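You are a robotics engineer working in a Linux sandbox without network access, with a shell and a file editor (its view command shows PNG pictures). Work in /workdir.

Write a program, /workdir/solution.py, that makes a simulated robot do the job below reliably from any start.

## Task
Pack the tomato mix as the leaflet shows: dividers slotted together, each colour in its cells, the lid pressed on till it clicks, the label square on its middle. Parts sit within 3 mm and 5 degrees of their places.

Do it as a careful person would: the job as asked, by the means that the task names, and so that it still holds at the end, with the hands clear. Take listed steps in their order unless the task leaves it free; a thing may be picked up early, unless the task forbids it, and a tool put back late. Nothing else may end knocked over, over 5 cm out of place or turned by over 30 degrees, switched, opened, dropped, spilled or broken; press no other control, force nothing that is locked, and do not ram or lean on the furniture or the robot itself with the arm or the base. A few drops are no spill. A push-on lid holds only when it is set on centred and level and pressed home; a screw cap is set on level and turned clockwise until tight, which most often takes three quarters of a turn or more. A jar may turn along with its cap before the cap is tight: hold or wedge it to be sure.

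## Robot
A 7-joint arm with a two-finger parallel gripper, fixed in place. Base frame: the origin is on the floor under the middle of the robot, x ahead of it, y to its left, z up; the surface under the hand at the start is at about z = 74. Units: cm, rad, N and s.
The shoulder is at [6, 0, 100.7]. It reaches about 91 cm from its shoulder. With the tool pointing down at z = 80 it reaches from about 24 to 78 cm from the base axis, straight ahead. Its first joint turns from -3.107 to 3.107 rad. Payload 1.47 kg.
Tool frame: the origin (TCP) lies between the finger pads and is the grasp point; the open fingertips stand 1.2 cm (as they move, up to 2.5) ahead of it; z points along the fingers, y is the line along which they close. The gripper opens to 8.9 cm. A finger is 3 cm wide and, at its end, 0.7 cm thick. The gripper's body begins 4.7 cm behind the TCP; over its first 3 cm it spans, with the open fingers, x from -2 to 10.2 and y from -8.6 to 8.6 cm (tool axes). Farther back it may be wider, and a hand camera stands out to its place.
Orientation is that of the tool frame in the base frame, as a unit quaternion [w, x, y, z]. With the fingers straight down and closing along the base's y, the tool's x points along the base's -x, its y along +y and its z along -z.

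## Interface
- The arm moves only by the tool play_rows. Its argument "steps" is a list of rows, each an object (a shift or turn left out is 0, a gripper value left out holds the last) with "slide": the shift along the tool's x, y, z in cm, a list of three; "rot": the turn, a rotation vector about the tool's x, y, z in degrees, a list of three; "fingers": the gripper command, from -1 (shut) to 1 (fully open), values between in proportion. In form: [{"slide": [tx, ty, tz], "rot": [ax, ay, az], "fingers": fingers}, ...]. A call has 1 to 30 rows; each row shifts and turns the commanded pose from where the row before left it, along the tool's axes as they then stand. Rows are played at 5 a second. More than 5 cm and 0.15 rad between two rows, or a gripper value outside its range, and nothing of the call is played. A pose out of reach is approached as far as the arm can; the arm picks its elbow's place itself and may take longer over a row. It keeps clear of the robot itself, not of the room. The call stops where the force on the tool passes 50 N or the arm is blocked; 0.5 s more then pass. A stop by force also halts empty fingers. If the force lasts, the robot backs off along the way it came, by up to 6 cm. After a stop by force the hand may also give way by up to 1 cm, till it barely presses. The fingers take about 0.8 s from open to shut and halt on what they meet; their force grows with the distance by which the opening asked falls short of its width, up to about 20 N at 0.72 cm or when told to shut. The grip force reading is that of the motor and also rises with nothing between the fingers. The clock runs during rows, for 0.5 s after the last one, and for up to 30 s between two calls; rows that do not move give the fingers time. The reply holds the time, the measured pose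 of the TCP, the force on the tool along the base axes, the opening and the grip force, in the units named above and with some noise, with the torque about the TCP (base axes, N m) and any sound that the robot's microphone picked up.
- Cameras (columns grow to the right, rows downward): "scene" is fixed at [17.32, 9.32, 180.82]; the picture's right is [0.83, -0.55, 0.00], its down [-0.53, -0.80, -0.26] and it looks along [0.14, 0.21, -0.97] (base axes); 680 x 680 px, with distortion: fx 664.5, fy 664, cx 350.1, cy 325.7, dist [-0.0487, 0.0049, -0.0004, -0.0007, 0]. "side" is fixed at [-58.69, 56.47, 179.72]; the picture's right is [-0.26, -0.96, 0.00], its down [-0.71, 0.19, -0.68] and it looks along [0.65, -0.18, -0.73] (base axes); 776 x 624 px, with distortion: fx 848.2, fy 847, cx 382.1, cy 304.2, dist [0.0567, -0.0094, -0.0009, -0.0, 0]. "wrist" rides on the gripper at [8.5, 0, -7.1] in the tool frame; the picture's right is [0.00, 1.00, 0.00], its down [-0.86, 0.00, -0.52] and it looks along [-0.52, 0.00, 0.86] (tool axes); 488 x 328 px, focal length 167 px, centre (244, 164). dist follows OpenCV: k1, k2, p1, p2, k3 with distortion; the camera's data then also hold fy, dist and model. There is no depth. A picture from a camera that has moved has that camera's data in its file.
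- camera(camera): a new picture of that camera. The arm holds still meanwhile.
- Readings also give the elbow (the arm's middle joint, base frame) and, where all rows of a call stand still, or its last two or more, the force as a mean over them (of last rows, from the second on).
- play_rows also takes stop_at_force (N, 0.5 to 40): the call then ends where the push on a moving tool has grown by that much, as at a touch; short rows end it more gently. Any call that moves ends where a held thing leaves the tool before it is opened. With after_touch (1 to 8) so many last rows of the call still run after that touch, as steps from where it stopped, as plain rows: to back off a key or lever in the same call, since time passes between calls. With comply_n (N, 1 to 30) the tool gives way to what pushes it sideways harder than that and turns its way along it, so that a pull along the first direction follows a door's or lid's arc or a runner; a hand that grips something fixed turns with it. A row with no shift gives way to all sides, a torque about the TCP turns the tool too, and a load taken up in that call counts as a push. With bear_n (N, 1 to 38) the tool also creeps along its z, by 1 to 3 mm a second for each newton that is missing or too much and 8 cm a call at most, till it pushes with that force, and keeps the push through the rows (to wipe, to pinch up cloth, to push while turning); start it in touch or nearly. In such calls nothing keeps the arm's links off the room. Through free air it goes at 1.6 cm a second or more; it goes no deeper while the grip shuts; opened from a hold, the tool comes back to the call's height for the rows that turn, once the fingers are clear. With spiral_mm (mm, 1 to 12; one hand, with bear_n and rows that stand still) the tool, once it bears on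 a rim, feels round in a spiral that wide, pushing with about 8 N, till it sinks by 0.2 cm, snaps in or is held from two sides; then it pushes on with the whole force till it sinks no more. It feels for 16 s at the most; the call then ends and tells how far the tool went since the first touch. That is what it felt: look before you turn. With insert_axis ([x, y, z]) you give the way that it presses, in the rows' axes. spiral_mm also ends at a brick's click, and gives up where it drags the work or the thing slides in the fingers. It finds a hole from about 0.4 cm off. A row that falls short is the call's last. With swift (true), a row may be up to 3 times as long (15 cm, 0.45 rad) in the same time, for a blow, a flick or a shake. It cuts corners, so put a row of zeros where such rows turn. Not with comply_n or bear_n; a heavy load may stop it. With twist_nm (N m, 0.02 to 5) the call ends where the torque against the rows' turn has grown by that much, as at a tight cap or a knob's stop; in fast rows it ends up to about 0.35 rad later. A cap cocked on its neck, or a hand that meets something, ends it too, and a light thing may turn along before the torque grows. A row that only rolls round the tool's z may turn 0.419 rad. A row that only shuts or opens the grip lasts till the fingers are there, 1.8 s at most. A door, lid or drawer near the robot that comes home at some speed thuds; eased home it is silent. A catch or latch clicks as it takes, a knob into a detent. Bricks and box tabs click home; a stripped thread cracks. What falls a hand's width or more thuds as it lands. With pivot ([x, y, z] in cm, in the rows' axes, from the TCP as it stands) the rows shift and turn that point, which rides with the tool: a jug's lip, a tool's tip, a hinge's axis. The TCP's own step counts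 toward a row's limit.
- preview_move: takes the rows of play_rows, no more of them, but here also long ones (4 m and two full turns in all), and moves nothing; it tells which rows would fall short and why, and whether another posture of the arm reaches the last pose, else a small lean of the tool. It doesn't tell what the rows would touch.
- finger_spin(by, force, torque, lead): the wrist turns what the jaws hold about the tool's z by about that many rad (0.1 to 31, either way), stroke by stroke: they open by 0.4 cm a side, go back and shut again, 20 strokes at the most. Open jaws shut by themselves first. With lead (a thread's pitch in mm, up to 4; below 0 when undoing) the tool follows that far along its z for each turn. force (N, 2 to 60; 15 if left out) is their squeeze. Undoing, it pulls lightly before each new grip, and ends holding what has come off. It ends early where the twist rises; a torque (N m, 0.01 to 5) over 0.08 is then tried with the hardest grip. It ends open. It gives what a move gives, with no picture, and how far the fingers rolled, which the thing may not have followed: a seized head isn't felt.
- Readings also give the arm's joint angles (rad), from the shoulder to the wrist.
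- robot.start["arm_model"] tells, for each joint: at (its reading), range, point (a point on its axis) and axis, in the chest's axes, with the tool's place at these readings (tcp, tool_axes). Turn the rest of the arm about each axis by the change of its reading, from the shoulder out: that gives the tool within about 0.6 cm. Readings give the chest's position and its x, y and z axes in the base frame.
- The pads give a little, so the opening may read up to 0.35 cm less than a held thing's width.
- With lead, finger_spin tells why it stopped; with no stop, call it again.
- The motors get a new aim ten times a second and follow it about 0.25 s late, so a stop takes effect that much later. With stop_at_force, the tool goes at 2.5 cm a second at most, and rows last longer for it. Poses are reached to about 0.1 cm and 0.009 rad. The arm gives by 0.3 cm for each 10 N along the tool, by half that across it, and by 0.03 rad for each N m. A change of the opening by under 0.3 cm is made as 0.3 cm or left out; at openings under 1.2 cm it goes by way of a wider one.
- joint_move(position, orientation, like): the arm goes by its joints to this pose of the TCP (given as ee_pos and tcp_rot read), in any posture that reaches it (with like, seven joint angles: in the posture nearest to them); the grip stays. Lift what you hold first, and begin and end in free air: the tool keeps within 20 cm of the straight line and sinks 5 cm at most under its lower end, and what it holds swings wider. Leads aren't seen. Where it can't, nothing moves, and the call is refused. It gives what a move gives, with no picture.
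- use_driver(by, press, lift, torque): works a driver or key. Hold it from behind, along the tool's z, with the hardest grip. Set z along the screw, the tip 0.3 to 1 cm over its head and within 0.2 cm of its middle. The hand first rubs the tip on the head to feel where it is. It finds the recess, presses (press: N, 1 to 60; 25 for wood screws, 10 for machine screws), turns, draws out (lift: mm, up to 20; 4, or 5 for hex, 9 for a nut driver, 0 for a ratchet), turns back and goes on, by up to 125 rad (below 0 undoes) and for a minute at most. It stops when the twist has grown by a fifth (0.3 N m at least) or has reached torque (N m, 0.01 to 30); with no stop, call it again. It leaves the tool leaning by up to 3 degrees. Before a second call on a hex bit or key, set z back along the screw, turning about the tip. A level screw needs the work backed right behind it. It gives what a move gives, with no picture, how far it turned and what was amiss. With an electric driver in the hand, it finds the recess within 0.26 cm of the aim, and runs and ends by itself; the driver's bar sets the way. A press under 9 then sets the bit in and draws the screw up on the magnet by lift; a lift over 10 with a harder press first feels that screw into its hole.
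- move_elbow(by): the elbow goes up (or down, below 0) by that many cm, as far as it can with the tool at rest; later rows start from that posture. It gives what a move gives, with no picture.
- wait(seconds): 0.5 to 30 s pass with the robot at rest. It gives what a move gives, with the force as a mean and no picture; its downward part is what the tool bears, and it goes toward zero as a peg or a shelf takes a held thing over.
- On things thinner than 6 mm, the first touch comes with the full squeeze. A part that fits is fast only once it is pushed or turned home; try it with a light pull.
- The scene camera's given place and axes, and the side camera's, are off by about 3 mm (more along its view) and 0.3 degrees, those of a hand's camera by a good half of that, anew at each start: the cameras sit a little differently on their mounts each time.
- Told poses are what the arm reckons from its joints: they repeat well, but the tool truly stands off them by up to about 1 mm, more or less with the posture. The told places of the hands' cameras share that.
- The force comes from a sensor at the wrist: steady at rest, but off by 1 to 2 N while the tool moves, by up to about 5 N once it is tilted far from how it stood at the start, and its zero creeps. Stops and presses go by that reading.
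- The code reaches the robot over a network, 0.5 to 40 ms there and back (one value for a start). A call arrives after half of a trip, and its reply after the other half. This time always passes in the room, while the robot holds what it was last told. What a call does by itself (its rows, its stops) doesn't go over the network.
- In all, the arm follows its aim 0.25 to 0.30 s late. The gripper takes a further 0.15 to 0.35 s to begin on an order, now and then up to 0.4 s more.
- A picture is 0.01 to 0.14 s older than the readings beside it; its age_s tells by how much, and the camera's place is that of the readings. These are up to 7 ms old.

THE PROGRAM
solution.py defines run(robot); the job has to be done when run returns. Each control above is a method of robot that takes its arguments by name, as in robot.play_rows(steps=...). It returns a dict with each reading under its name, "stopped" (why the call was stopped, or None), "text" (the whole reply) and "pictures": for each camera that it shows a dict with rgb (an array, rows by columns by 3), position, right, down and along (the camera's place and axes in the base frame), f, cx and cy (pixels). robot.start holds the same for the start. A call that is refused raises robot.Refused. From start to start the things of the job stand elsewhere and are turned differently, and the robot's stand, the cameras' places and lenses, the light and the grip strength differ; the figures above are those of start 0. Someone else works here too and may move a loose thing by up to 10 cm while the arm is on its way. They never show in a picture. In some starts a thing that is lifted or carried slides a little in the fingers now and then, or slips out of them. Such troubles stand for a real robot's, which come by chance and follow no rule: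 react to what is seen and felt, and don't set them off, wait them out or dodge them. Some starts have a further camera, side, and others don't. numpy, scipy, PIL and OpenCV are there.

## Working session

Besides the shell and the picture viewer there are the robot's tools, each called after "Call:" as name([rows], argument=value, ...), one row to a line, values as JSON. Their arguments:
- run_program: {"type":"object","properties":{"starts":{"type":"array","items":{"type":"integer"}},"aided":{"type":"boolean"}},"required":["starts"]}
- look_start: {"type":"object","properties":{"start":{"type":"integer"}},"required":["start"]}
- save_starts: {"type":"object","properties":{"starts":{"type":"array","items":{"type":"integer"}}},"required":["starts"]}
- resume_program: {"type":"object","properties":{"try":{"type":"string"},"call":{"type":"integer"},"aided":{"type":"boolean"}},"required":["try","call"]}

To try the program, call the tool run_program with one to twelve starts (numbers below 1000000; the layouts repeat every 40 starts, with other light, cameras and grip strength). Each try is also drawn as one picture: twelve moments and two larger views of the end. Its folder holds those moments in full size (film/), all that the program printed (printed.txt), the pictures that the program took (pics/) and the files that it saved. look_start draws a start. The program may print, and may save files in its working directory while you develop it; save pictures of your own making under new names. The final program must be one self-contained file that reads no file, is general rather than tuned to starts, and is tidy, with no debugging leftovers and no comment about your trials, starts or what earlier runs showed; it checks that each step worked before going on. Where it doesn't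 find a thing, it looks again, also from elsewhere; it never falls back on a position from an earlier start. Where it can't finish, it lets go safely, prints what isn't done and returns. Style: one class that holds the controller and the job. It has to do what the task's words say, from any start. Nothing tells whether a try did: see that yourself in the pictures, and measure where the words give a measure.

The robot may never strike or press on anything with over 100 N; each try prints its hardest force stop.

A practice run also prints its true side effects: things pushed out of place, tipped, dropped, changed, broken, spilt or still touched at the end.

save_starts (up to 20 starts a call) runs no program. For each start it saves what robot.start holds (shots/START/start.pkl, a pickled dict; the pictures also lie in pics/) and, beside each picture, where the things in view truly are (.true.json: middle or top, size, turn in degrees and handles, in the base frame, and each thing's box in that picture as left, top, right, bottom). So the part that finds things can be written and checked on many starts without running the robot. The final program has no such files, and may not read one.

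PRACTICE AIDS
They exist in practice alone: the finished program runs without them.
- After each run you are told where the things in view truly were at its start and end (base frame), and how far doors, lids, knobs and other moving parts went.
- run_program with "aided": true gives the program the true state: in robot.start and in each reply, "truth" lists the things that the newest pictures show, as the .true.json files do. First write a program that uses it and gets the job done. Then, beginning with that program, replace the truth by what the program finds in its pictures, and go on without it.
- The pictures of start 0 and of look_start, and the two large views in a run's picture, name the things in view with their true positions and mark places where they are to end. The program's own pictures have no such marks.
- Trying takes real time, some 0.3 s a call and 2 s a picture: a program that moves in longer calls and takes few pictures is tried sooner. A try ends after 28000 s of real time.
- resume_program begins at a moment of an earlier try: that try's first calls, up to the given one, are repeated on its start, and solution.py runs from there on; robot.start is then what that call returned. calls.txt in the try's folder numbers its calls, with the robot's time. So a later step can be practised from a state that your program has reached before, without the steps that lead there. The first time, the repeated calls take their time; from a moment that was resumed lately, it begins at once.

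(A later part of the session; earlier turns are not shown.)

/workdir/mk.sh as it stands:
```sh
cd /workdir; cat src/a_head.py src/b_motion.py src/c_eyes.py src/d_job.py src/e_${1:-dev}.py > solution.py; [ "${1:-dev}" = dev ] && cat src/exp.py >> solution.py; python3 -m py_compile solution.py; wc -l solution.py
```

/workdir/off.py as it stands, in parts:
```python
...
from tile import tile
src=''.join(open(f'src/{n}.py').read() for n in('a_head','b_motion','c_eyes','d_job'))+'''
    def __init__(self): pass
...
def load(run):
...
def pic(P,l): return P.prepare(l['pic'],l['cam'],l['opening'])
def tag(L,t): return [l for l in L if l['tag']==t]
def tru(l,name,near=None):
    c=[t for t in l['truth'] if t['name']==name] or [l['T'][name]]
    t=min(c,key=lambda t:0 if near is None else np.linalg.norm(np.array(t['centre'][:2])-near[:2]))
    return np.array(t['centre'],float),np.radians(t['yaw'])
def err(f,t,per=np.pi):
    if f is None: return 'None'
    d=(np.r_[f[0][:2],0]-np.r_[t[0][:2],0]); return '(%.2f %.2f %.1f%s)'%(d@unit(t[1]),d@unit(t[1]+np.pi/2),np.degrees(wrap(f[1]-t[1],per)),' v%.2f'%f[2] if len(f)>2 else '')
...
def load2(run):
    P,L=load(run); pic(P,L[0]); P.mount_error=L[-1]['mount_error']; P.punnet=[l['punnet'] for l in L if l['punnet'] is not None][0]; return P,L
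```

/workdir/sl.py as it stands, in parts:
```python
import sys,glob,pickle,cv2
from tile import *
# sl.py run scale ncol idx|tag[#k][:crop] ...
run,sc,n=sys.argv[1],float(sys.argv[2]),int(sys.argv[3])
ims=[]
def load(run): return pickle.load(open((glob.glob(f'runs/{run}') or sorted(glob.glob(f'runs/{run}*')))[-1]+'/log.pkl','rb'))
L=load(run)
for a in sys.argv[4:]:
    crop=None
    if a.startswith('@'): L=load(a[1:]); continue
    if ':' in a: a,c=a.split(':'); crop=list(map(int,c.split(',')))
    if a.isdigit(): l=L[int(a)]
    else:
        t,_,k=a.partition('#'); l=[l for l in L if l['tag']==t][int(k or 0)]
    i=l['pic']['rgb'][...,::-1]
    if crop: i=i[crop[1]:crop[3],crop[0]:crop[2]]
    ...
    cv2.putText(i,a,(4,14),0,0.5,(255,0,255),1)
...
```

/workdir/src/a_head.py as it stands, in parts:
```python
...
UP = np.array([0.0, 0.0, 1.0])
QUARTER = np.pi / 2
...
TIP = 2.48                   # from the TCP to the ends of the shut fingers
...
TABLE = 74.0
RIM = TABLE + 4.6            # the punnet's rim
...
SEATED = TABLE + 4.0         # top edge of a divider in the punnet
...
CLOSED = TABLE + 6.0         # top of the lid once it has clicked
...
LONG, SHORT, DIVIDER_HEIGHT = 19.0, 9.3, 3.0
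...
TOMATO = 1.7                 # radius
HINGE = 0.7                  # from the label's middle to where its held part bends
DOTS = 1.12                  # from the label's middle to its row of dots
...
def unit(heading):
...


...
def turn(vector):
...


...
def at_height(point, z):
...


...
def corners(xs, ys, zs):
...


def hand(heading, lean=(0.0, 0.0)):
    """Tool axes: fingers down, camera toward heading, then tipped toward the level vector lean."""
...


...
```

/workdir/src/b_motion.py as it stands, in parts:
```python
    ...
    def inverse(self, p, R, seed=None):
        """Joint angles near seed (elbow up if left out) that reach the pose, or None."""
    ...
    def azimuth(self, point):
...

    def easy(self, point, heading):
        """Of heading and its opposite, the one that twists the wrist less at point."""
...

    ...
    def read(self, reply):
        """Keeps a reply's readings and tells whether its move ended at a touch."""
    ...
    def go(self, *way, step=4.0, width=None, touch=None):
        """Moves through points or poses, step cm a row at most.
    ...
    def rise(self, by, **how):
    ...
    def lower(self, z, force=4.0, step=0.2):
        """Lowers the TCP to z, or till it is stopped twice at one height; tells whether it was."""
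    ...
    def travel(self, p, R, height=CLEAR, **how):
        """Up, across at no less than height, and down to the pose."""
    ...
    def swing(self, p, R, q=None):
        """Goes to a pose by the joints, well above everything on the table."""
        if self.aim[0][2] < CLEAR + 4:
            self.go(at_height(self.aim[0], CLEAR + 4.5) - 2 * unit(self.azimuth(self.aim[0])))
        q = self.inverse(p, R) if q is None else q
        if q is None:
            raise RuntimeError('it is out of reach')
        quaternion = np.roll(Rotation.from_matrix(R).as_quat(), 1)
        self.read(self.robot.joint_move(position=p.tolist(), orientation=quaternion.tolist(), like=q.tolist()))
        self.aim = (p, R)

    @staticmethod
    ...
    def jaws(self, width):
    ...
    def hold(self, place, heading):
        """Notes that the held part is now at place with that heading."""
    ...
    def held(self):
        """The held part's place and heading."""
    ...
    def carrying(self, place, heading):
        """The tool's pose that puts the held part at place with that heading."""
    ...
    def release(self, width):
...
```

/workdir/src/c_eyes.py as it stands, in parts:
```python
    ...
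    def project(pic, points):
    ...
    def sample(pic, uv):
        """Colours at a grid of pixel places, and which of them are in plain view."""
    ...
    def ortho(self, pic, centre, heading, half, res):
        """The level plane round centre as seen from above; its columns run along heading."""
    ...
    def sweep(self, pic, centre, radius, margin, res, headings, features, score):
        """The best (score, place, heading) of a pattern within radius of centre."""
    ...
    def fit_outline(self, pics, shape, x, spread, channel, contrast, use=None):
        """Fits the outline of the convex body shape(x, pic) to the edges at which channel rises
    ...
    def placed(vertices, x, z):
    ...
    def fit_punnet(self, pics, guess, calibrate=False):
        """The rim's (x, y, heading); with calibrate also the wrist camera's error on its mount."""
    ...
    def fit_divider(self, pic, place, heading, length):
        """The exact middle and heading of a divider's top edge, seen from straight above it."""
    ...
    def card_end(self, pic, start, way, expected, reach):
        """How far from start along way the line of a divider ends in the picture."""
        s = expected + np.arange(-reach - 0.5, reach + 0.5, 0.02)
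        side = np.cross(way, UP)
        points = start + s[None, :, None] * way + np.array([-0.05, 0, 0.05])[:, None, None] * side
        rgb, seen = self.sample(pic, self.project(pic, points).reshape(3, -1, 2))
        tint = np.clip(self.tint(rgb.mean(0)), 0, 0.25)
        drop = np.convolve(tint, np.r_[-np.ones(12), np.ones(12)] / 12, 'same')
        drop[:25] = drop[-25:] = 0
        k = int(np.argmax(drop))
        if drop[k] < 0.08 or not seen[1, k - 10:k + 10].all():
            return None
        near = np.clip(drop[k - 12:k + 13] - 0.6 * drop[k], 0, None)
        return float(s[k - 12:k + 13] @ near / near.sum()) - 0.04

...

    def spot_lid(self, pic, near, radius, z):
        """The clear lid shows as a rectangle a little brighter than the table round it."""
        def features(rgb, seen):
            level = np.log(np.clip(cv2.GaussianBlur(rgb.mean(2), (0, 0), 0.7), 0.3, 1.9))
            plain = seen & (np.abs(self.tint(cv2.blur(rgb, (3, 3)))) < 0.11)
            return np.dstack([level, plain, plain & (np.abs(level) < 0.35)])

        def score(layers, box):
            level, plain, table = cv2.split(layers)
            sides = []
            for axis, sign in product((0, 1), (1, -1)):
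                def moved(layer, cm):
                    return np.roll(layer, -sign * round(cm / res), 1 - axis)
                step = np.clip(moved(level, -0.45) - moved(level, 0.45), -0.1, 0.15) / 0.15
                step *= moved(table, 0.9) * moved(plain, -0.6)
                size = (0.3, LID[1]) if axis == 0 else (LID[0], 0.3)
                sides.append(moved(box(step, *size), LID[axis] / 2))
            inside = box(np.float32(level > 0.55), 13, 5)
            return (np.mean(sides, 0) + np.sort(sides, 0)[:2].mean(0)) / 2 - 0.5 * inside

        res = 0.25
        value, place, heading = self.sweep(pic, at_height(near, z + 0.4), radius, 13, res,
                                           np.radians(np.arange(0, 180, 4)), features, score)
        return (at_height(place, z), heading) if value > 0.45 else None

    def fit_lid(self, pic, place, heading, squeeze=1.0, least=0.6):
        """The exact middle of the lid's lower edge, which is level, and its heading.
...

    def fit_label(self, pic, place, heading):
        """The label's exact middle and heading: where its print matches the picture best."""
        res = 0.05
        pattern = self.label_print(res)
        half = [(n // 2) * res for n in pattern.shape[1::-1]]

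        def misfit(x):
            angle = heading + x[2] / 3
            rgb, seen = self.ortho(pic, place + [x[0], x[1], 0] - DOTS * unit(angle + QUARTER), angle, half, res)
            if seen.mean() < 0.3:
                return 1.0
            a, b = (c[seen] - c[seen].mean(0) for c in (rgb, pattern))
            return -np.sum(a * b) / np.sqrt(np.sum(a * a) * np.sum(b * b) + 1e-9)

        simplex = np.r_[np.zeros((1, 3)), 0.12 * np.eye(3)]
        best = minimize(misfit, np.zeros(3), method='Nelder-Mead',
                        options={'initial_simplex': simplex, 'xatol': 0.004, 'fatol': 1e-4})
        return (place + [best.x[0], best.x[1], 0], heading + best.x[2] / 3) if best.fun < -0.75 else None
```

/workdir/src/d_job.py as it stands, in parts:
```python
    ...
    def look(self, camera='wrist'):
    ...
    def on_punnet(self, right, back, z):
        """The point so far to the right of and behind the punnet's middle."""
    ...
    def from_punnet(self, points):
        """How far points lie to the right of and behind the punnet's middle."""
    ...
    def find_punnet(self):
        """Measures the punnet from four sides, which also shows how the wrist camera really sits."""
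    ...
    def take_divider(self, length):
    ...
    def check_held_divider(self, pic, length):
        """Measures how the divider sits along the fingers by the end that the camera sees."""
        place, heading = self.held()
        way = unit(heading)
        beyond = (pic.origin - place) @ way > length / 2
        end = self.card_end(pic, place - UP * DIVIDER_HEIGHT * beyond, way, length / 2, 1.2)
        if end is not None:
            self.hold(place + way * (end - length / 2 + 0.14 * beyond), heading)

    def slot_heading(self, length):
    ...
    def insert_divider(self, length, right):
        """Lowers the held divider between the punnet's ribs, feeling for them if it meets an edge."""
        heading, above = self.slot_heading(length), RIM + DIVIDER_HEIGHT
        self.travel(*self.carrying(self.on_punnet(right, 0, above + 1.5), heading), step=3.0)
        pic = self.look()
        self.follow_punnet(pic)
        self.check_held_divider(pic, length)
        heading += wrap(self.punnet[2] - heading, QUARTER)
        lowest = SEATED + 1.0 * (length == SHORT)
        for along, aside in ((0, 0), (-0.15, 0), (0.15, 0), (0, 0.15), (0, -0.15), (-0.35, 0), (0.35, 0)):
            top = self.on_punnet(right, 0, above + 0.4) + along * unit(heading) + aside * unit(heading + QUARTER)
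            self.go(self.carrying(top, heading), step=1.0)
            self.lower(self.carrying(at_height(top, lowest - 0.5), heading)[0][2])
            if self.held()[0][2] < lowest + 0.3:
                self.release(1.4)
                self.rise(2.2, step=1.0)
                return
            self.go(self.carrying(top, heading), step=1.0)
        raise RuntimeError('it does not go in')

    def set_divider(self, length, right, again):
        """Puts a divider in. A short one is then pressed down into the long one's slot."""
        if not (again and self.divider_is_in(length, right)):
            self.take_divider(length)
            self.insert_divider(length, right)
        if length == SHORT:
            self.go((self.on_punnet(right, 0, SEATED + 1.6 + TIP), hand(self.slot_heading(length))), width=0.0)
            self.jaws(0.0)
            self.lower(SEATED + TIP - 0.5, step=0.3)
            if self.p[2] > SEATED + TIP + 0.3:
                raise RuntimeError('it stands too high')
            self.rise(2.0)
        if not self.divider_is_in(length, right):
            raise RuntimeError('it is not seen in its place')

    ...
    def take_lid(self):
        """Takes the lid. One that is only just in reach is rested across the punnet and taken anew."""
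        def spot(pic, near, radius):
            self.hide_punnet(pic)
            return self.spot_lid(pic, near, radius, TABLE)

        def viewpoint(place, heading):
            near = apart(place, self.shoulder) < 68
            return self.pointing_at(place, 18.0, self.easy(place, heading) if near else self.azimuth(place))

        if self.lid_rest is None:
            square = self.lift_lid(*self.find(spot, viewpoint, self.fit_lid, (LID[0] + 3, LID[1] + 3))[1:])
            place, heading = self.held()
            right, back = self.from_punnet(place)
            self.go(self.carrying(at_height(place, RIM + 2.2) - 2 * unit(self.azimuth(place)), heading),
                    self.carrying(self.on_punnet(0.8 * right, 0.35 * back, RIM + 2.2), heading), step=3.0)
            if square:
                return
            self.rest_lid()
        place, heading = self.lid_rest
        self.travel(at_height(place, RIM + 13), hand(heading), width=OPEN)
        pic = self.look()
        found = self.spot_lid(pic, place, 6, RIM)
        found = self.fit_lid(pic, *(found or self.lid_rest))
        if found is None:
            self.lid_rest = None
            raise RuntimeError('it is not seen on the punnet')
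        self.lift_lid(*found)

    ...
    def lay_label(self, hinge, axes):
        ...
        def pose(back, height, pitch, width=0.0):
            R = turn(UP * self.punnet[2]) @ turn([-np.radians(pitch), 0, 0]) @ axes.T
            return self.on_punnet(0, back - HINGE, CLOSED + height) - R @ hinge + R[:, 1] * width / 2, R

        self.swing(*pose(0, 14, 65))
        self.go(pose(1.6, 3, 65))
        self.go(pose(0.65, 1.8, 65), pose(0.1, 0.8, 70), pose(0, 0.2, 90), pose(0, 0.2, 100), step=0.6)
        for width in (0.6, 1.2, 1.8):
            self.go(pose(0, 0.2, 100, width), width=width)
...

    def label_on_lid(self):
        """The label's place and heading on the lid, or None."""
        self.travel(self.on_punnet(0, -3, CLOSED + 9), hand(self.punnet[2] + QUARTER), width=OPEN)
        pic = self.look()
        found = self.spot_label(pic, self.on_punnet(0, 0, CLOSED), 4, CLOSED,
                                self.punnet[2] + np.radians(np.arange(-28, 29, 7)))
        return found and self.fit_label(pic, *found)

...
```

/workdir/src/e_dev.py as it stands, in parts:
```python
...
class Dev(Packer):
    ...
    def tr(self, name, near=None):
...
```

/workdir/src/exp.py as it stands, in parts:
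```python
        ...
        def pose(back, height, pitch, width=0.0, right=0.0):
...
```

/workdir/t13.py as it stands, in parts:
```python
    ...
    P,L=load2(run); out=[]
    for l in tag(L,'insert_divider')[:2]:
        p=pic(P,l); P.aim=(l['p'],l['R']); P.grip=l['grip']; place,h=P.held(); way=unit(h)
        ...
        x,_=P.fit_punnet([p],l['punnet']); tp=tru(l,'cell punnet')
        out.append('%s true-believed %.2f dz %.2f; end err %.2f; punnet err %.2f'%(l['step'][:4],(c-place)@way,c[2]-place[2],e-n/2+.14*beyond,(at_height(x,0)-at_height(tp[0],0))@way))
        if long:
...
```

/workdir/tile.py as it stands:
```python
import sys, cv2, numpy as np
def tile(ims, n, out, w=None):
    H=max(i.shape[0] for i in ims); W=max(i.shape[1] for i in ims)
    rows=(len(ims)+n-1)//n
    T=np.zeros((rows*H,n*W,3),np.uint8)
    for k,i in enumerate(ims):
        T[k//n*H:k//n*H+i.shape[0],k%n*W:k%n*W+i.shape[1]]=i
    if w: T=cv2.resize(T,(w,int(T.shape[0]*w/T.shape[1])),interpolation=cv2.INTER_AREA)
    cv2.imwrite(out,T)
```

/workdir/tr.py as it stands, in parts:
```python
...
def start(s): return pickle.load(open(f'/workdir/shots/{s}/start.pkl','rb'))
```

Call:
resume_program(try="036_start9", call=274, aided=true)

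```text
start 9: the program ran to its end; ended at 431 s after 53 calls; force stops 0; side effects: mix label is still touched; picture: runs/039_start9/film.png
truly, at the start (base frame, cm): long divider middle [55.8, 21.9, 76.1], turned -29.0 degrees; short divider middle [50.0, 11.3, 76.1], turned -29.0 degrees; short divider middle [51.9, 14.8, 76.1], turned -29.0 degrees; short divider middle [53.9, 18.3, 76.1], turned -29.0 degrees; cocktail tomato middle [15.4, 57.8, 76.0], turned -133.0 degrees; cocktail tomato middle [19.7, 72.4, 76.0], turned -86.0 degrees; cocktail tomato middle [5.8, 57.5, 76.0], turned -39.0 degrees; cocktail tomato middle [20.0, 62.8, 76.0], turned 8.0 degrees; cocktail tomato middle [24.7, 67.7, 76.0], turned 55.0 degrees; cocktail tomato middle [10.4, 62.5, 76.0], turned 102.0 degrees; cocktail tomato middle [15.1, 67.4, 76.0], turned 149.0 degrees; cocktail tomato middle [10.7, 52.9, 76.0], turned -164.0 degrees; tomato label middle [6.4, 72.1, 81.0], turned -23.0 degrees; domed lid middle [61.2, 32.2, 75.0], turned -45.0 degrees; cell punnet middle [33.9, 44.5, 76.6], turned -45.0 degrees; divider rack middle [52.9, 16.6, 74.7], turned -29.0 degrees
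truly, at the end (base frame, cm): long divider middle [33.9, 44.8, 76.5], turned 135.0 degrees; short divider middle [37.3, 41.4, 76.5], turned 45.0 degrees; short divider middle [33.9, 44.8, 76.5], turned 45.0 degrees; short divider middle [30.5, 48.2, 76.5], turned 45.0 degrees; cocktail tomato middle [27.2, 48.1, 76.6], turned -174.0 degrees; cocktail tomato middle [40.6, 41.3, 76.6], turned -122.0 degrees; cocktail tomato middle [30.5, 51.4, 76.6], turned -86.0 degrees; cocktail tomato middle [37.2, 37.9, 76.6], turned -30.0 degrees; cocktail tomato middle [33.9, 41.3, 76.6], turned 25.0 degrees; cocktail tomato middle [33.9, 48.1, 76.6], turned 59.0 degrees; cocktail tomato middle [37.2, 44.7, 76.6], turned 117.0 degrees; cocktail tomato middle [30.6, 44.7, 76.6], turned 150.0 degrees; tomato label middle [34.5, 45.1, 80.7], turned -45.0 degrees; domed lid middle [33.9, 44.7, 79.0], turned 135.0 degrees; cell punnet middle [33.9, 44.7, 76.6], turned -45.0 degrees; pulp tray middle [15.2, 62.6, 74.7], turned -43.0 degrees
 [0.22 0.72] 80.7 0.0 0
Traceback (most recent call last):
  File "solution.py", line 1249, in run
    try: experiment(j) if robot.start['t'] > 5 else j.run()
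         ~~~~~~~~~~^^^
  File "solution.py", line 1274, in experiment
    j.stick_label(False)
    ~~~~~~~~~~~~~^^^^^^^
  File "solution.py", line 1132, in stick_label
    self.lay_label(*self.take_label())
    ~~~~~~~~~~~~~~^^^^^^^^^^^^^^^^^^^^
  File "solution.py", line 1272, in lay
    raise ValueError
ValueError

t 430.8 calls 327 []
```

```bash
cd /workdir; head -12 runs/039_start9/printed.txt | cut -c1-200; python3 sl.py 039_start9 1.0 3 see#0 see#1 see#2 see#3 see#4 see#5 see#6 see#7 && echo done
```

```text
   label skew 0 pitch 20 [ 1.4  0.4  0.4  2.1 -2.3  0.8  0.9] [-0.07 -0.08  0.1 ]above [0.22 1.28] 82.2 0.0 66
1.8 [0.22 0.86] 81.5 0.0 43
0.8 [0.29 0.5 ] 81.0 0.0 25
above [0.29 1.35] 82.3 0.0 60
0.8 -.5 [-0.21  0.57] 81.0 0.0 23
0.8 0 [0.22 0.57] 81.0 0.0 23
0.2 [0.22 0.72] 80.7 0.0 0
0.2 -.3 [0.22 0.72] 80.7 0.0 0
Traceback (most recent call last):
  File "solution.py", line 1249, in run
    try: experiment(j) if robot.start['t'] > 5 else j.run()
done
```

View /workdir/v/a.png

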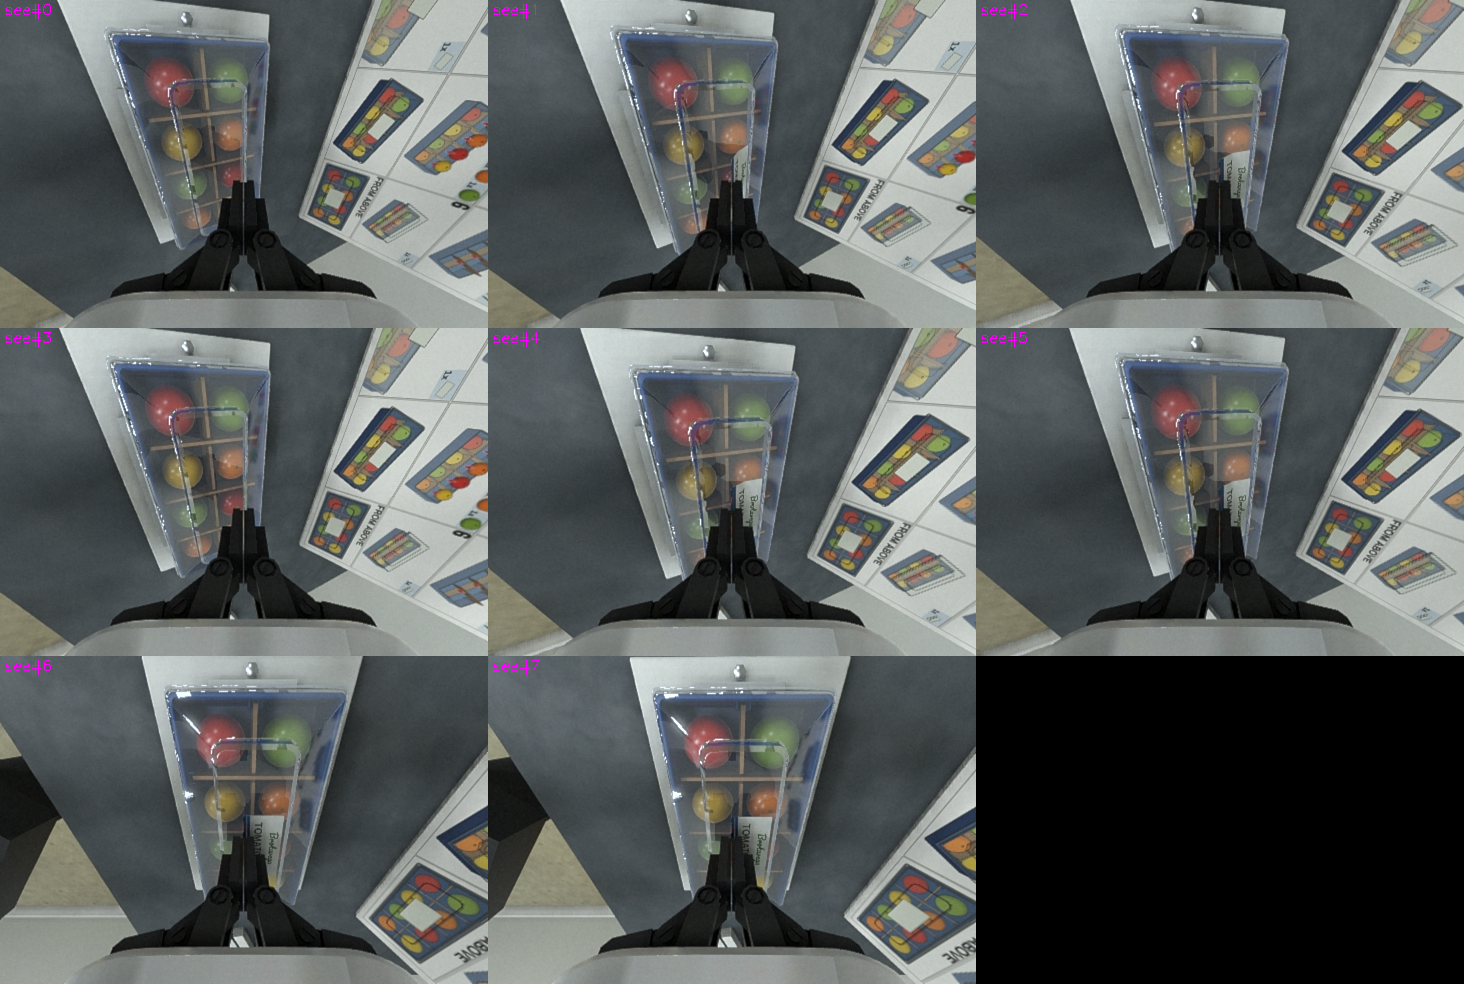

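```bash
cd /workdir; cat > t16.py <<'E'
from off import *
def loadr(run, parent):
    P,L=load(run); pic(P,L[0]); P.mount_error=L[-1]['mount_error']; return P,L
P,L=loadr('039_start9',0)
ims=[]
for k in (2,4,5):
    l=tag(L,'see')[k]; p=pic(P,l); P.punnet=l['punnet']; t=tru(l,'tomato label'); tp=tru(l,'cell punnet')
    bent=np.array([(-3,-0.6,0.8),(-3,0.68,0.24),(-3,2.06,0),(3,2.06,0),(3,-0.6,0.8)])
    shape=lambda x,_: P.placed(bent+[x[0],x[1],0],P.punnet,CLOSED)
    x,share=P.fit_outline([p],shape,[0,0],[0.5,0.3],lambda rgb: rgb.min(-1),0.3,[1,1,1,1,0])
    y,sh=P.fit_punnet([p],P.punnet)
    print(x.round(2),share,'true',P.from_punnet(t[0]).round(2),'punnet fit',P.from_punnet(at_height(y,0)).round(2),sh,'true',P.from_punnet(tp[0]).round(2))
    im=cv2.resize(l['pic']['rgb'][130:230,200:310,::-1],None,fx=5,fy=5,interpolation=cv2.INTER_CUBIC)
    for u in P.project(p,shape(x,0)): cv2.circle(im,tuple(np.int32((u-[200,130]+.5)*5)),2,(0,0,255),-1)
    ims.append(im)
tile(ims,3,'v/a.png')
E
python3 t16.py
```

```text
[0.09 0.06] 0.76 true [0.29 0.5 ] punnet fit [ 0.06 -0.03] 0.7831325301204819 true [0.08 0.01]
[-0.34  0.17] 0.8 true [-0.21  0.57] punnet fit [0.07 0.01] 0.8089171974522293 true [0.01 0.08]
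[0.13 0.14] 0.84 true [0.22 0.57] punnet fit [ 0.07 -0.01] 0.7469879518072289 true [0.01 0.08]
```

View /workdir/v/a.png

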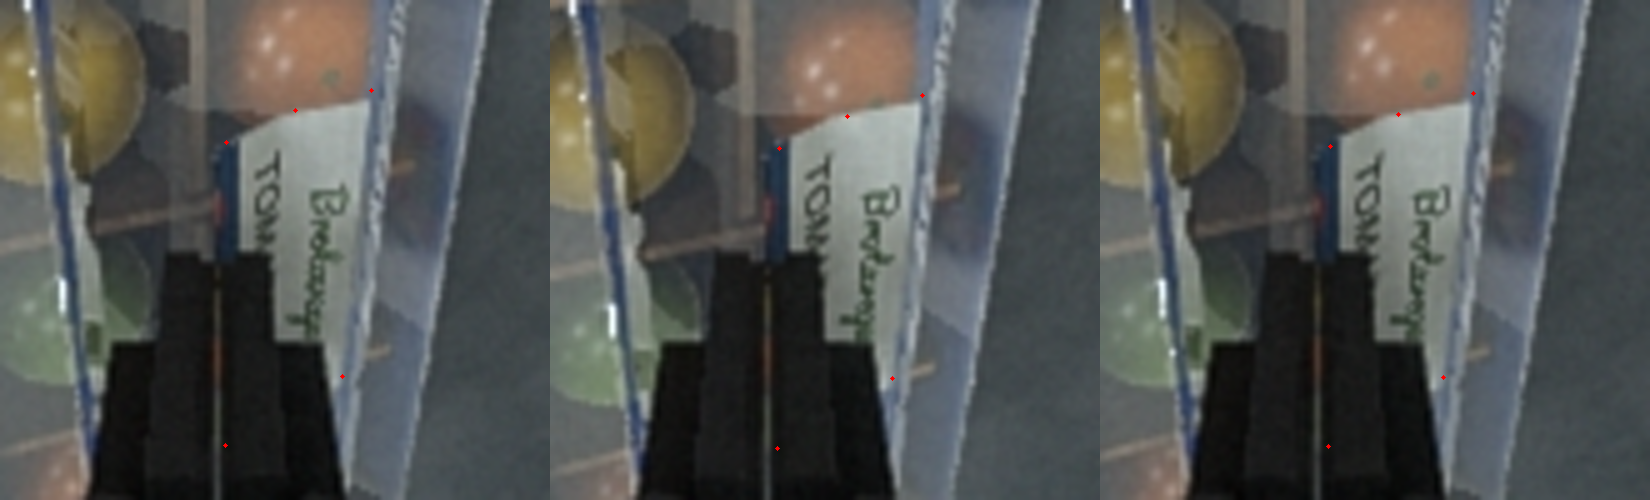

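```bash
cd /workdir; sed -i 's/bent=np.array.*/bent=corners((-3,3),(0.7,2.1),(0.03,))/; s/\[1,1,1,1,0\]/[1,1,0,1]/' t16.py; python3 t16.py
```

```text
[ 0.23 -0.  ] 0.8421052631578947 true [0.29 0.5 ] punnet fit [ 0.06 -0.03] 0.7831325301204819 true [0.08 0.01]
[-0.26  0.11] 0.8947368421052632 true [-0.21  0.57] punnet fit [0.07 0.01] 0.8089171974522293 true [0.01 0.08]
[0.24 0.08] 0.8947368421052632 true [0.22 0.57] punnet fit [ 0.07 -0.01] 0.7469879518072289 true [0.01 0.08]
```

```bash
cd /workdir; cat > t17.py <<'E'
from off import *
ims=[]
for run in sys.argv[1:]:
    P,L=load2(run); out=[]
    for l in tag(L,'insert_divider')[:1]:
        p=pic(P,l); P.aim=(l['p'],l['R']); P.grip=l['grip']; place,h=P.held(); way=unit(h)
        n=LONG
        t=[t for t in l['truth'] if t['name']=='long divider'][0]
        c=np.array(t['centre'])+UP*1.5
        rgb,_=P.ortho(p,place+way*n/2,h,(1.2,.6),.01); k=int(120+100*((c-place)@way)); rgb[:20,k]=(0,3,0); ims.append(np.uint8(np.clip(rgb*80,0,255))[...,::-1].copy())
        cv2.putText(ims[-1],run[-7:],(4,110),0,.5,(255,0,255))
        print(run,'true-believed %.2f dz %.2f'%((c-place)@way,c[2]-place[2]),P.mount_error.round(3))
tile(ims,4,'v/a.png')
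E
python3 t17.py 036_start{2,4,6,9,10,11,12,13,14,15,16,31}
```

```text
036_start2 true-believed 0.02 dz 0.03 [ 0.111 -0.186 -0.079  0.001  0.     0.   ]
036_start4 true-believed -0.13 dz -0.06 [ 0.006 -0.079 -0.388 -0.    -0.002  0.   ]
036_start6 true-believed -0.05 dz -0.01 [ 0.135  0.145 -0.403 -0.001 -0.001 -0.   ]
036_start9 true-believed 0.01 dz 0.07 [-0.006  0.069 -0.071 -0.    -0.002 -0.   ]
036_start10 true-believed -0.06 dz -0.41 [-0.092  0.028  0.039 -0.    -0.003 -0.   ]
036_start11 true-believed 0.06 dz -0.15 [ 0.039  0.032  0.025 -0.001 -0.    -0.   ]
036_start12 true-believed 0.01 dz -0.01 [ 0.057 -0.075 -0.112 -0.    -0.003  0.   ]
036_start13 true-believed 0.04 dz 0.05 [ 0.178  0.001 -0.169  0.001 -0.001 -0.   ]
036_start14 true-believed -0.07 dz 0.06 [-0.064  0.096  0.331 -0.    -0.    -0.   ]
036_start15 true-believed -0.11 dz 0.07 [-0.15  -0.102  0.121 -0.    -0.003  0.   ]
036_start16 true-believed 0.03 dz 0.06 [-0.179  0.001  0.089 -0.001 -0.001  0.   ]
036_start31 true-believed 0.06 dz 0.01 [-0.023 -0.096  0.024  0.002 -0.002  0.   ]
```

View /workdir/v/a.png

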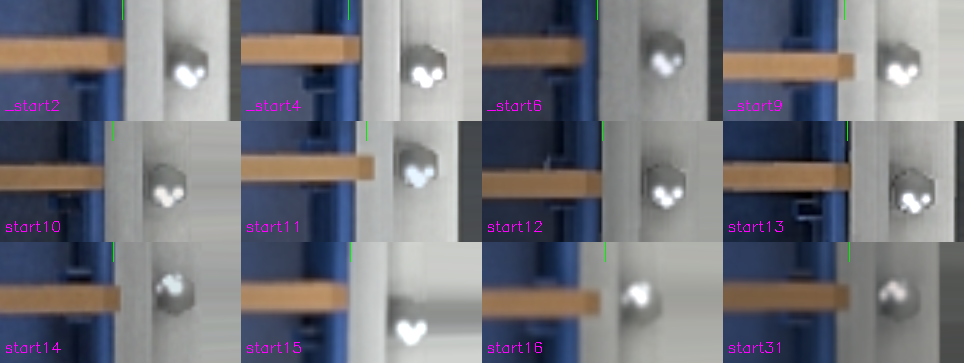

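```bash
cd /workdir; grep -v '^ *$' runs/036_start31/printed.txt | tail -n 11 | cut -c1-300; cat > t18.py <<'E'
from off import *
P,L=load2('036_start31'); ims=[]
for l in tag(L,'take_lid')[:2]:
    p=pic(P,l); t=tru(l,'domed lid'); tt=[t for t in l['truth'] if t['name']=='domed lid']
    place,h=l['lid_rest']; f=P.spot_lid(p,place,6,RIM); g=P.fit_lid(p,*(f or l['lid_rest']))
    print(tt,err(f,t),err(g,t),err(l['lid_rest'],t))
    im=l['pic']['rgb'][...,::-1].copy(); im=cv2.resize(im,None,fx=1.5,fy=1.5)
    if g:
        for u in P.project(p,P.placed(corners((-10.25,10.25),(-5.4,5.4),(0,)),[*g[0][:2],g[1]],RIM)): cv2.circle(im,tuple(np.int32(u*1.5)),3,(0,0,255),-1)
    ims.append(im)
tile(ims,2,'v/a.png')
E
python3 t18.py
```

```text
 10N (0.12 0.16 z76.6 y-13 t0) 10N (-0.02 0.01 z76.6 y44 t0) 8N (-0.01 -0.16 z76.6 y1 t0) 10N (-0.12 -0.12 z76.6 y39 t0) 7N (0.08 -0.00 z76.6 y-16 t0) 8N (0.16 0.02 z76.6 y39 t0) 11N (0.01 0.14 z76.6 y-8 t0) 8N (-0.06 -0.07 z76.6 y36 t0)
   lid r 85 lean 38 w 6.8 False 5N o4.56   held corr 0.00 err [-0.13  0.05  0.18] tilt 0   rest_lid touch 1.12   lid r 64 lean 0 w 6.8 True   pinch touch 0.68lid: the fingers met something on the way down
   MISHAP at call 276 log 45 [ 49.8 -46.3  82.7] [-0.6  0.7 -0.3  1.4  0.2  1.   1.4]
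   lid r 64 lean 0 w 6.8 True   pinch touch 0.66lid: the fingers met something on the way down
   MISHAP at call 285 log 46 [ 49.8 -46.3  82.6] [-0.6  0.7 -0.3  1.4  0.2  1.   1.4]
   lid r 64 lean 0 w 6.8 True   pinch touch 0.67lid: the fingers met something on the way down
   MISHAP at call 294 log 47 [ 49.8 -46.2  82.7] [-0.6  0.7 -0.3  1.4  0.2  1.   1.4]
   lid r 64 lean 0 w 6.8 True   pinch touch 0.68lid: the fingers met something on the way down
   MISHAP at call 303 log 48 [ 50.  -46.2  82.7] [-0.6  0.7 -0.3  1.4  0.2  1.   1.4]
Not done: lid, label
t 408.4 calls 305 [0, 38, 62, 86, 110, 128, 146, 164, 182, 200, 218, 236, 254]
[{'name': 'domed lid', 'centre': [48.3, -44.5, 79.6], 'size': [20.5, 10.8, 2.1], 'yaw': -45.0, 'tilt': 0, 'foot_top_z': [78.6, 80.7]}] (2.36 -0.06 89.0) (2.28 -0.09 -89.8) (-0.14 -0.01 -0.0)
[{'name': 'domed lid', 'centre': [48.3, -44.5, 79.6], 'size': [20.5, 10.8, 2.1], 'yaw': -45.0, 'tilt': 0, 'foot_top_z': [78.6, 80.7]}] (2.36 -0.06 89.0) (2.28 -0.12 -89.7) (-0.14 -0.01 -0.0)
```

View /workdir/v/a.png

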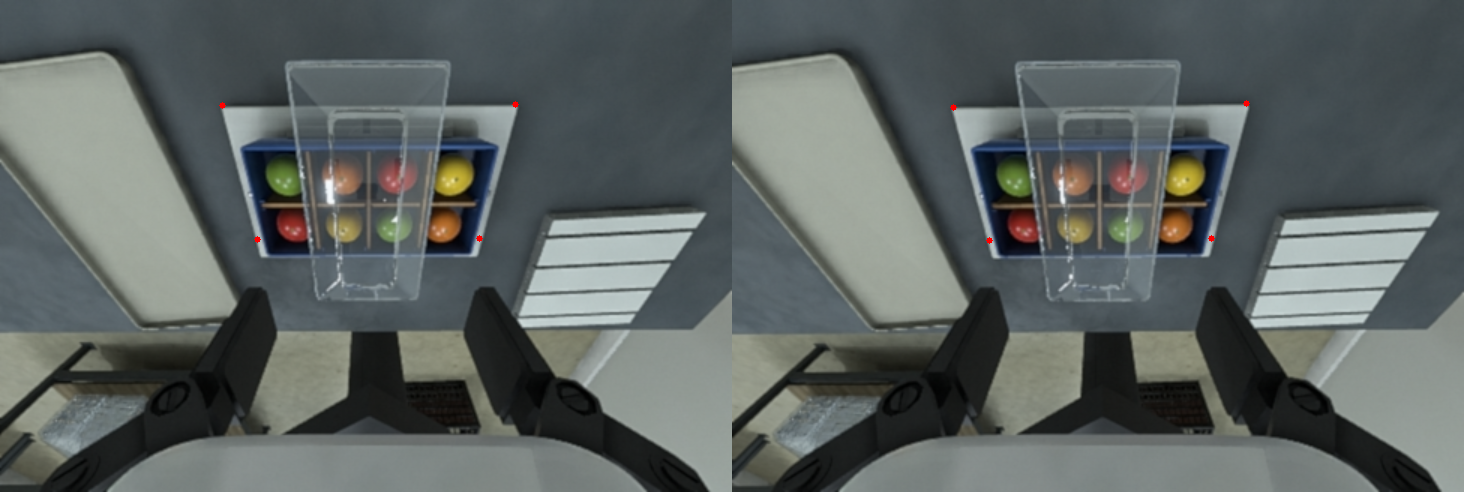

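```bash
cd /workdir; rm -rf src_bak2; cp -r src src_bak2; cat > ed.py <<'E'
def sub(path, old, new):
    s = open(path).read()
    assert s.count(old) == 1, (path, s.count(old), old[:60])
    open(path, 'w').write(s.replace(old, new))
A, B, C, D, E = ('/workdir/src/%s.py' % n for n in ('a_head', 'b_motion', 'c_eyes', 'd_job', 'e_dev'))
E
python3 - <<'E'
from ed import *
sub(B, '''        quaternion = np.roll(Rotation.from_matrix(R).as_quat(), 1)
        self.read(self.robot.joint_move(position=p.tolist(), orientation=quaternion.tolist(), like=q.tolist()))
        self.aim = (p, R)
''', '''        try:
            self.by_joints(p, R, q)
        except self.robot.Refused:
            between = self.shoulder + 55 * unit(self.azimuth(p)), hand(self.azimuth(p) + QUARTER)
            self.by_joints(*between, self.inverse(*between))
            self.by_joints(p, R, q)

    def by_joints(self, p, R, q):
        quaternion = np.roll(Rotation.from_matrix(R).as_quat(), 1)
        self.read(self.robot.joint_move(position=p.tolist(), orientation=quaternion.tolist(), like=q.tolist()))
        self.aim = (p, R)
''')
sub(C, '''        points = start + s[None, :, None] * way + np.array([-0.05, 0, 0.05])[:, None, None] * side
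        rgb, seen = self.sample(pic, self.project(pic, points).reshape(3, -1, 2))
        tint = np.clip(self.tint(rgb.mean(0)), 0, 0.25)
''', '''        points = start + s[None, :, None] * way + np.linspace(-0.25, 0.25, 11)[:, None, None] * side
        rgb, seen = self.sample(pic, self.project(pic, points).reshape(11, -1, 2))
        tint = np.clip(self.tint(cv2.blur(rgb, (1, 3))).max(0), 0, 0.25)
''')
sub(C, "not seen[1, k - 10:k + 10].all()", "not seen[5, k - 10:k + 10].all()")
sub(C, '''    def spot_lid(self, pic, near, radius, z):
''', '''    def spot_lid(self, pic, near, radius, z, headings):
''')
sub(C, '''        value, place, heading = self.sweep(pic, at_height(near, z + 0.4), radius, 13, res,
                                           np.radians(np.arange(0, 180, 4)), features, score)
''', '''        value, place, heading = self.sweep(pic, at_height(near, z + 0.4), radius, 13, res, headings, features, score)
''')
sub(D, "return self.spot_lid(pic, near, radius, TABLE)", "return self.spot_lid(pic, near, radius, TABLE, np.radians(np.arange(0, 180, 4)))")
sub(D, '''        found = self.spot_lid(pic, place, 6, RIM)
        found = self.fit_lid(pic, *(found or self.lid_rest))
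        if found is None:
''', '''        found = self.fit_lid(pic, place, heading)
        if found is None:
            found = self.spot_lid(pic, place, 6, RIM, heading + np.radians(np.arange(-40, 41, 4)))
            found = found and self.fit_lid(pic, *found)
        if found is None:
''')
sub(D, '''        if end is not None:
            self.hold(place + way * (end - length / 2 + 0.14 * beyond), heading)
''', '''        slid = 0.0 if end is None else end - length / 2 + 0.14 * beyond
        self.hold(place + way * slid * (1.0 if abs(slid) > 0.25 else 0.5), heading)
''')
sub(D, '''        lowest = SEATED + 1.0 * (length == SHORT)
        for along, aside in ((0, 0), (-0.15, 0), (0.15, 0), (0, 0.15), (0, -0.15), (-0.35, 0), (0.35, 0)):''',
'''        lowest = SEATED + 0.5 * (1 if length == SHORT else -1)
        for along, aside in ((0, 0), (-0.15, 0), (0.15, 0), (0, 0.15), (0, -0.15), (-0.3, 0), (0.3, 0)):''')
sub(D, '''            self.lower(self.carrying(at_height(top, lowest - 0.5), heading)[0][2])
            if self.held()[0][2] < lowest + 0.3:''', '''            self.lower(self.carrying(at_height(top, lowest), heading)[0][2])
            if self.held()[0][2] < SEATED + 1.5:''')
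sub(D, '''        """Puts a divider in. A short one is then pressed down into the long one's slot."""''', '''        """Puts a divider in and presses it down, which also tells whether it is seated."""''')
sub(D, '''        if length == SHORT:
            self.go((self.on_punnet(right, 0, SEATED + 1.6 + TIP), hand(self.slot_heading(length))), width=0.0)
            self.jaws(0.0)
            self.lower(SEATED + TIP - 0.5, step=0.3)
            if self.p[2] > SEATED + TIP + 0.3:
                raise RuntimeError('it stands too high')
            self.rise(2.0)
''', '''        self.go((self.on_punnet(right, 0, SEATED + 1.8 + TIP), hand(self.slot_heading(length))), width=0.0)
        self.jaws(0.0)
        self.lower(SEATED + TIP - 0.5, step=0.3)
        if self.p[2] > SEATED + TIP + 0.3:
            raise RuntimeError('it stands too high')
        self.rise(2.0)
''')
sub(C, '''    def fit_label(self, pic, place, heading):''', '''    def fit_bent_label(self, pic):
        """How far to the right of and behind its place the label's far strip lies on the lid, or None."""
        strip = corners((-LABEL / 2, LABEL / 2), (HINGE, 3 * HINGE), (0.03,))
        x, share = self.fit_outline([pic], lambda x, _: self.placed(strip + [*x, 0], self.punnet, CLOSED),
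                                    [0, 0], [0.5, 0.3], lambda rgb: rgb.min(-1), 0.3, [1, 1, 0, 1])
        return x if share > 0.6 else None

    def fit_label(self, pic, place, heading):''')
sub(A, "HINGE = 0.7 ", "LABEL = 6.0                  # length\nHINGE = 0.7 ")
sub(D, '''            return self.on_punnet(0, back - HINGE, CLOSED + height) - R @ hinge + R[:, 1] * width / 2, R

        self.swing(*pose(0, 14, 65))
        self.go(pose(1.6, 3, 65))
        self.go(pose(0.65, 1.8, 65), pose(0.1, 0.8, 70), pose(0, 0.2, 90), pose(0, 0.2, 100), step=0.6)
''', '''            return self.on_punnet(right, back - HINGE, CLOSED + height) - R @ hinge + R[:, 1] * width / 2, R

        right = 0.0
        self.swing(*pose(0, 11, 90))
        self.go(pose(1.6, 3, 65))
        self.go(pose(0.65, 1.8, 65), pose(0.1, 0.8, 70), step=0.6)
        off = self.fit_bent_label(self.look())
        if off is not None:
            right = -off[0]
        self.go(pose(0.1, 0.8, 70), step=0.3)
        self.go(pose(0, 0.2, 90), pose(0, 0.2, 100), step=0.6)
''')
sub(E, '''    def label_on_lid(self):''', '''    def fit_bent_label(self, pic):
        x = super().fit_bent_label(pic); y = self.fit_punnet([pic], self.punnet)[0]; t = self.tr('tomato label'); p = self.tr('cell punnet')
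        print(' bent', x if x is None else x.round(2), 'true', t and self.from_punnet(np.array(t['centre'])).round(2), 'punnet', self.from_punnet(at_height(y, 0)).round(2), 'true', self.from_punnet(np.array(p['centre'])).round(2), end=''); return x
    def label_on_lid(self):''')
E
cat > t19.py <<'E'
from off import *
for run in sys.argv[1:]:
    P,L=load2(run); out=[]
    for l in tag(L,'insert_divider')[:4]:
        p=pic(P,l); P.aim=(l['p'],l['R']); P.grip=l['grip']; place,h=P.held(); way=unit(h)
        long=l['step'].startswith('long'); n=LONG if long else SHORT
        t=[t for t in l['truth'] if t['name']==('long divider' if long else 'short divider')]; t=min(t,key=lambda t:np.linalg.norm(np.array(t['centre'])-place))
        c=np.array(t['centre'])+UP*1.5
        beyond=(p.origin-place)@way>n/2
        e=P.card_end(p,place-UP*3*beyond,way,n/2,1.2)
        out.append('%s %.2f/%s'%(l['step'][:1],(c-place)@way,e and round(e-n/2+.14*beyond,2)))
    for l in [l for l in tag(L,'close_in') if 'divider' in l['step']][:4]:
        p=pic(P,l); long=l['step'].startswith('long'); n=LONG if long else SHORT
        t=tru(l,'long divider' if long else 'short divider',l['p']+l['R'][:,0]*5*(not long)); f=P.fit_divider(p,t[0]+UP*1.5,t[1],n)
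        out.append('F %s'%(f and round((f[0]-t[0])@l['R'][:,0],2)))
    print(run,' | '.join(out))
E
python3 t19.py 036_start{2,4,6,9,10,11,12,13,14,15,16,31}
```

```text
036_start2 l 0.02/0.01 | s -0.21/-0.27 | s -0.12/-0.22 | s -0.20/-0.28 | F -0.04 | F None | F None | F None
036_start4 l -0.13/-0.03 | s -0.03/-0.07 | s 0.07/-0.02 | s 0.10/0.02 | F -0.12 | F -0.13 | F -0.05 | F -0.02
036_start6 l -0.05/-0.24 | s -0.15/-0.16 | s -0.10/-0.14 | s -0.05/-0.11 | F 0.11 | F 0.15 | F 0.16 | F 0.17
036_start9 l 0.01/0.08 | s 0.02/-0.14 | s 0.02/-0.12 | s 0.08/-0.02 | F -0.07 | F -0.13 | F -0.05 | F -0.08
036_start10 l -0.06/-0.2 | l -0.11/-0.13 | s -0.05/-0.1 | s -0.12/-0.22 | F 0.09 | F 0.12 | F 0.02 | F 0.12
036_start11 l 0.06/0.09 | l -0.13/-0.21 | l -0.10/-0.12 | F 0.02 | F 0.17 | F 0.16
036_start12 l 0.01/-0.03 | s -0.11/-0.21 | s -0.10/-0.17 | s -0.11/-0.19 | F -0.01 | F 0.05 | F -0.01 | F 0.08
036_start13 l 0.04/0.05 | s 0.06/-0.04 | s 0.03/-0.02 | s -0.02/-0.1 | F -0.04 | F -0.04 | F -0.04 | F -0.08
036_start14 l -0.07/-0.03 | s -0.10/-0.08 | s -0.09/-0.06 | s -0.14/-0.17 | F 0.03 | F 0.08 | F 0.08 | F 0.06
036_start15 l -0.11/-0.18 | s -0.18/-0.21 | s -0.12/-0.13 | s -0.06/-0.1 | F 0.07 | F 0.1 | F 0.1 | F 0.09
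036_start16 l 0.03/-0.06 | s -0.04/-0.05 | s 0.05/0.02 | s 0.06/0.01 | F -0.05 | F -0.03 | F 0.04 | F -0.0
036_start31 l 0.06/0.03 | s 0.07/-0.02 | s -0.07/-0.13 | s -0.00/-0.09 | F -0.02 | F -0.02 | F -0.06 | F 0.01
```

```bash
cd /workdir; python3 - <<'E'
from ed import *
sub(D, "0.14 * beyond", "0.2 * beyond")
sub(E, "experiment(j) if robot.start['t'] > 5 else j.run()", "experiment(j) if robot.start['t'] > 5 or RESUME is None else j.run()")
E
cat > src/exp.py <<'E'
RESUME = None
def experiment(j):
    j.find_punnet(); h = j.punnet[2]
    def see(name, near):
        a = j.aim; j.look(); j.aim = a; t = j.tr(name, near); print('   ', t['centre'], t['size'], t['yaw'], t['tilt'], 'o', j.opening, j.squeeze); return t
    for length, ask, right, back in ((LONG, 2.78, 0, -11.5), (SHORT, 2.6, 18, -9), (SHORT, 0.0, 17, 2)):
        name = 'long divider' if length == LONG else 'short divider'
        j.take_divider(length)
        spot = j.on_punnet(right, back, TABLE + 4.5); hh = j.easy(spot, h + QUARTER * (right == 17))
        p, R = j.carrying(spot, hh); j.travel(p, turn(unit(hh) * .3) @ R); j.release(3.0); j.rise(7)
        t = see(name, spot); c = np.array(t['centre']); hh = j.easy(c, np.radians(t['yaw']))
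        j.go((at_height(c, TABLE + TIP + 2), hand(hh)), width=4.2)
        j.lower(TABLE + TIP - .6, force=3); print('touch', j.p[2] - TIP); j.rise(0.08)
        print('ask', ask, j.jaws(ask), j.squeeze); see(name, c)
        try:
            j.rise(4, step=1); see(name, c); j.rise(-3.9, step=1)
        except RuntimeError as e: print(e)
        j.jaws(4.2); j.rise(7); see(name, c)
E
sh mk.sh
```

```text
1296 solution.py
```

Call:
run_program(starts=[2], aided=true)

```text
start 2: the program ran to its end; ended at 36 s after 27 calls; force stops 0; side effects: none; picture: runs/040_start2/film.png
truly, at the start (base frame, cm): long divider middle [55.8, -23.7, 76.1], turned -121.0 degrees; short divider middle [45.5, -17.5, 76.1], turned -121.0 degrees; short divider middle [48.9, -19.6, 76.1], turned -121.0 degrees; short divider middle [52.4, -21.7, 76.1], turned -121.0 degrees; cocktail tomato middle [53.2, 28.9, 76.0], turned -178.0 degrees; cocktail tomato middle [66.5, 36.2, 76.0], turned -131.0 degrees; cocktail tomato middle [46.1, 35.4, 76.0], turned -84.0 degrees; cocktail tomato middle [59.9, 29.2, 76.0], turned -37.0 degrees; cocktail tomato middle [66.7, 29.4, 76.0], turned 10.0 degrees; cocktail tomato middle [52.9, 35.7, 76.0], turned 57.0 degrees; cocktail tomato middle [59.7, 35.9, 76.0], turned 104.0 degrees; cocktail tomato middle [46.4, 28.6, 76.0], turned 151.0 degrees; tomato label middle [45.3, 51.3, 81.0], turned -89.0 degrees; domed lid middle [70.3, -9.5, 75.0], turned 80.0 degrees; narrow label dispenser middle [51.0, 51.3, 77.6], turned -89.0 degrees; pulp tray middle [56.4, 32.4, 74.7], turned -88.0 degrees
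truly, at the end (base frame, cm): long divider middle [55.7, -23.8, 76.1], turned -121.0 degrees; short divider middle [45.5, -17.5, 76.1], turned -121.0 degrees; short divider middle [48.9, -19.6, 76.1], turned -121.0 degrees; short divider middle [52.3, -21.7, 76.1], turned -121.0 degrees; cocktail tomato middle [53.2, 28.9, 76.0], turned -178.0 degrees; cocktail tomato middle [66.5, 36.2, 76.0], turned -131.0 degrees; cocktail tomato middle [46.1, 35.4, 76.0], turned -84.0 degrees; cocktail tomato middle [59.9, 29.2, 76.0], turned -37.0 degrees; cocktail tomato middle [66.7, 29.4, 76.0], turned 10.0 degrees; cocktail tomato middle [52.9, 35.7, 76.0], turned 57.0 degrees; cocktail tomato middle [59.7, 35.9, 76.0], turned 104.0 degrees; cocktail tomato middle [46.4, 28.6, 76.0], turned 151.0 degrees; tomato label middle [45.3, 51.3, 81.0], turned -89.0 degrees; domed lid middle [70.3, -9.5, 75.0], turned 80.0 degrees; divider rack middle [50.6, -20.6, 74.7], turned -121.0 degrees; cell punnet middle [55.5, 7.5, 76.6], turned -90.0 degrees
P * by, **how)
    ~~~~~~~^^^^^^^^^^^^^^^^^^^^^^^^^^^^^^
  File "solution.py", line 232, in go
    if self.read(self.robot.play_rows(steps=rows[k:k + 30], **guard)):
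       ~~~~~~~~~^^^^^^^^^^^^^^^^^^^^^^^^^^^^^^^^^^^^^^^^^^^^^^^^^^^^^
  File "solution.py", line 1216, in read
    return super().read(reply)
           ~~~~~~~~~~~~^^^^^^^
  File "solution.py", line 202, in read
    raise RuntimeError('it slipped out of the fingers')
RuntimeError: it slipped out of the fingers

t 36.4 calls 27 []
```

```bash
cd /workdir; grep -v '^ *$' runs/040*/printed.txt | cut -c1-200
```

```text
Traceback (most recent call last):
  File "solution.py", line 1274, in run
    try: experiment(j) if robot.start['t'] > 5 or RESUME is None else j.run()
         ~~~~~~~~~~^^^
  File "solution.py", line 1286, in experiment
    j.take_divider(length)
    ~~~~~~~~~~~~~~^^^^^^^^
  File "solution.py", line 831, in take_divider
    self.rise(5.0, step=1.5)
    ~~~~~~~~~^^^^^^^^^^^^^^^
  File "solution.py", line 243, in rise
    self.go(self.aim[0] + UP * by, **how)
    ~~~~~~~^^^^^^^^^^^^^^^^^^^^^^^^^^^^^^
  File "solution.py", line 232, in go
    if self.read(self.robot.play_rows(steps=rows[k:k + 30], **guard)):
       ~~~~~~~~~^^^^^^^^^^^^^^^^^^^^^^^^^^^^^^^^^^^^^^^^^^^^^^^^^^^^^
  File "solution.py", line 1216, in read
    return super().read(reply)
           ~~~~~~~~~~~~^^^^^^^
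  File "solution.py", line 202, in read
    raise RuntimeError('it slipped out of the fingers')
RuntimeError: it slipped out of the fingers
t 36.4 calls 27 []
```

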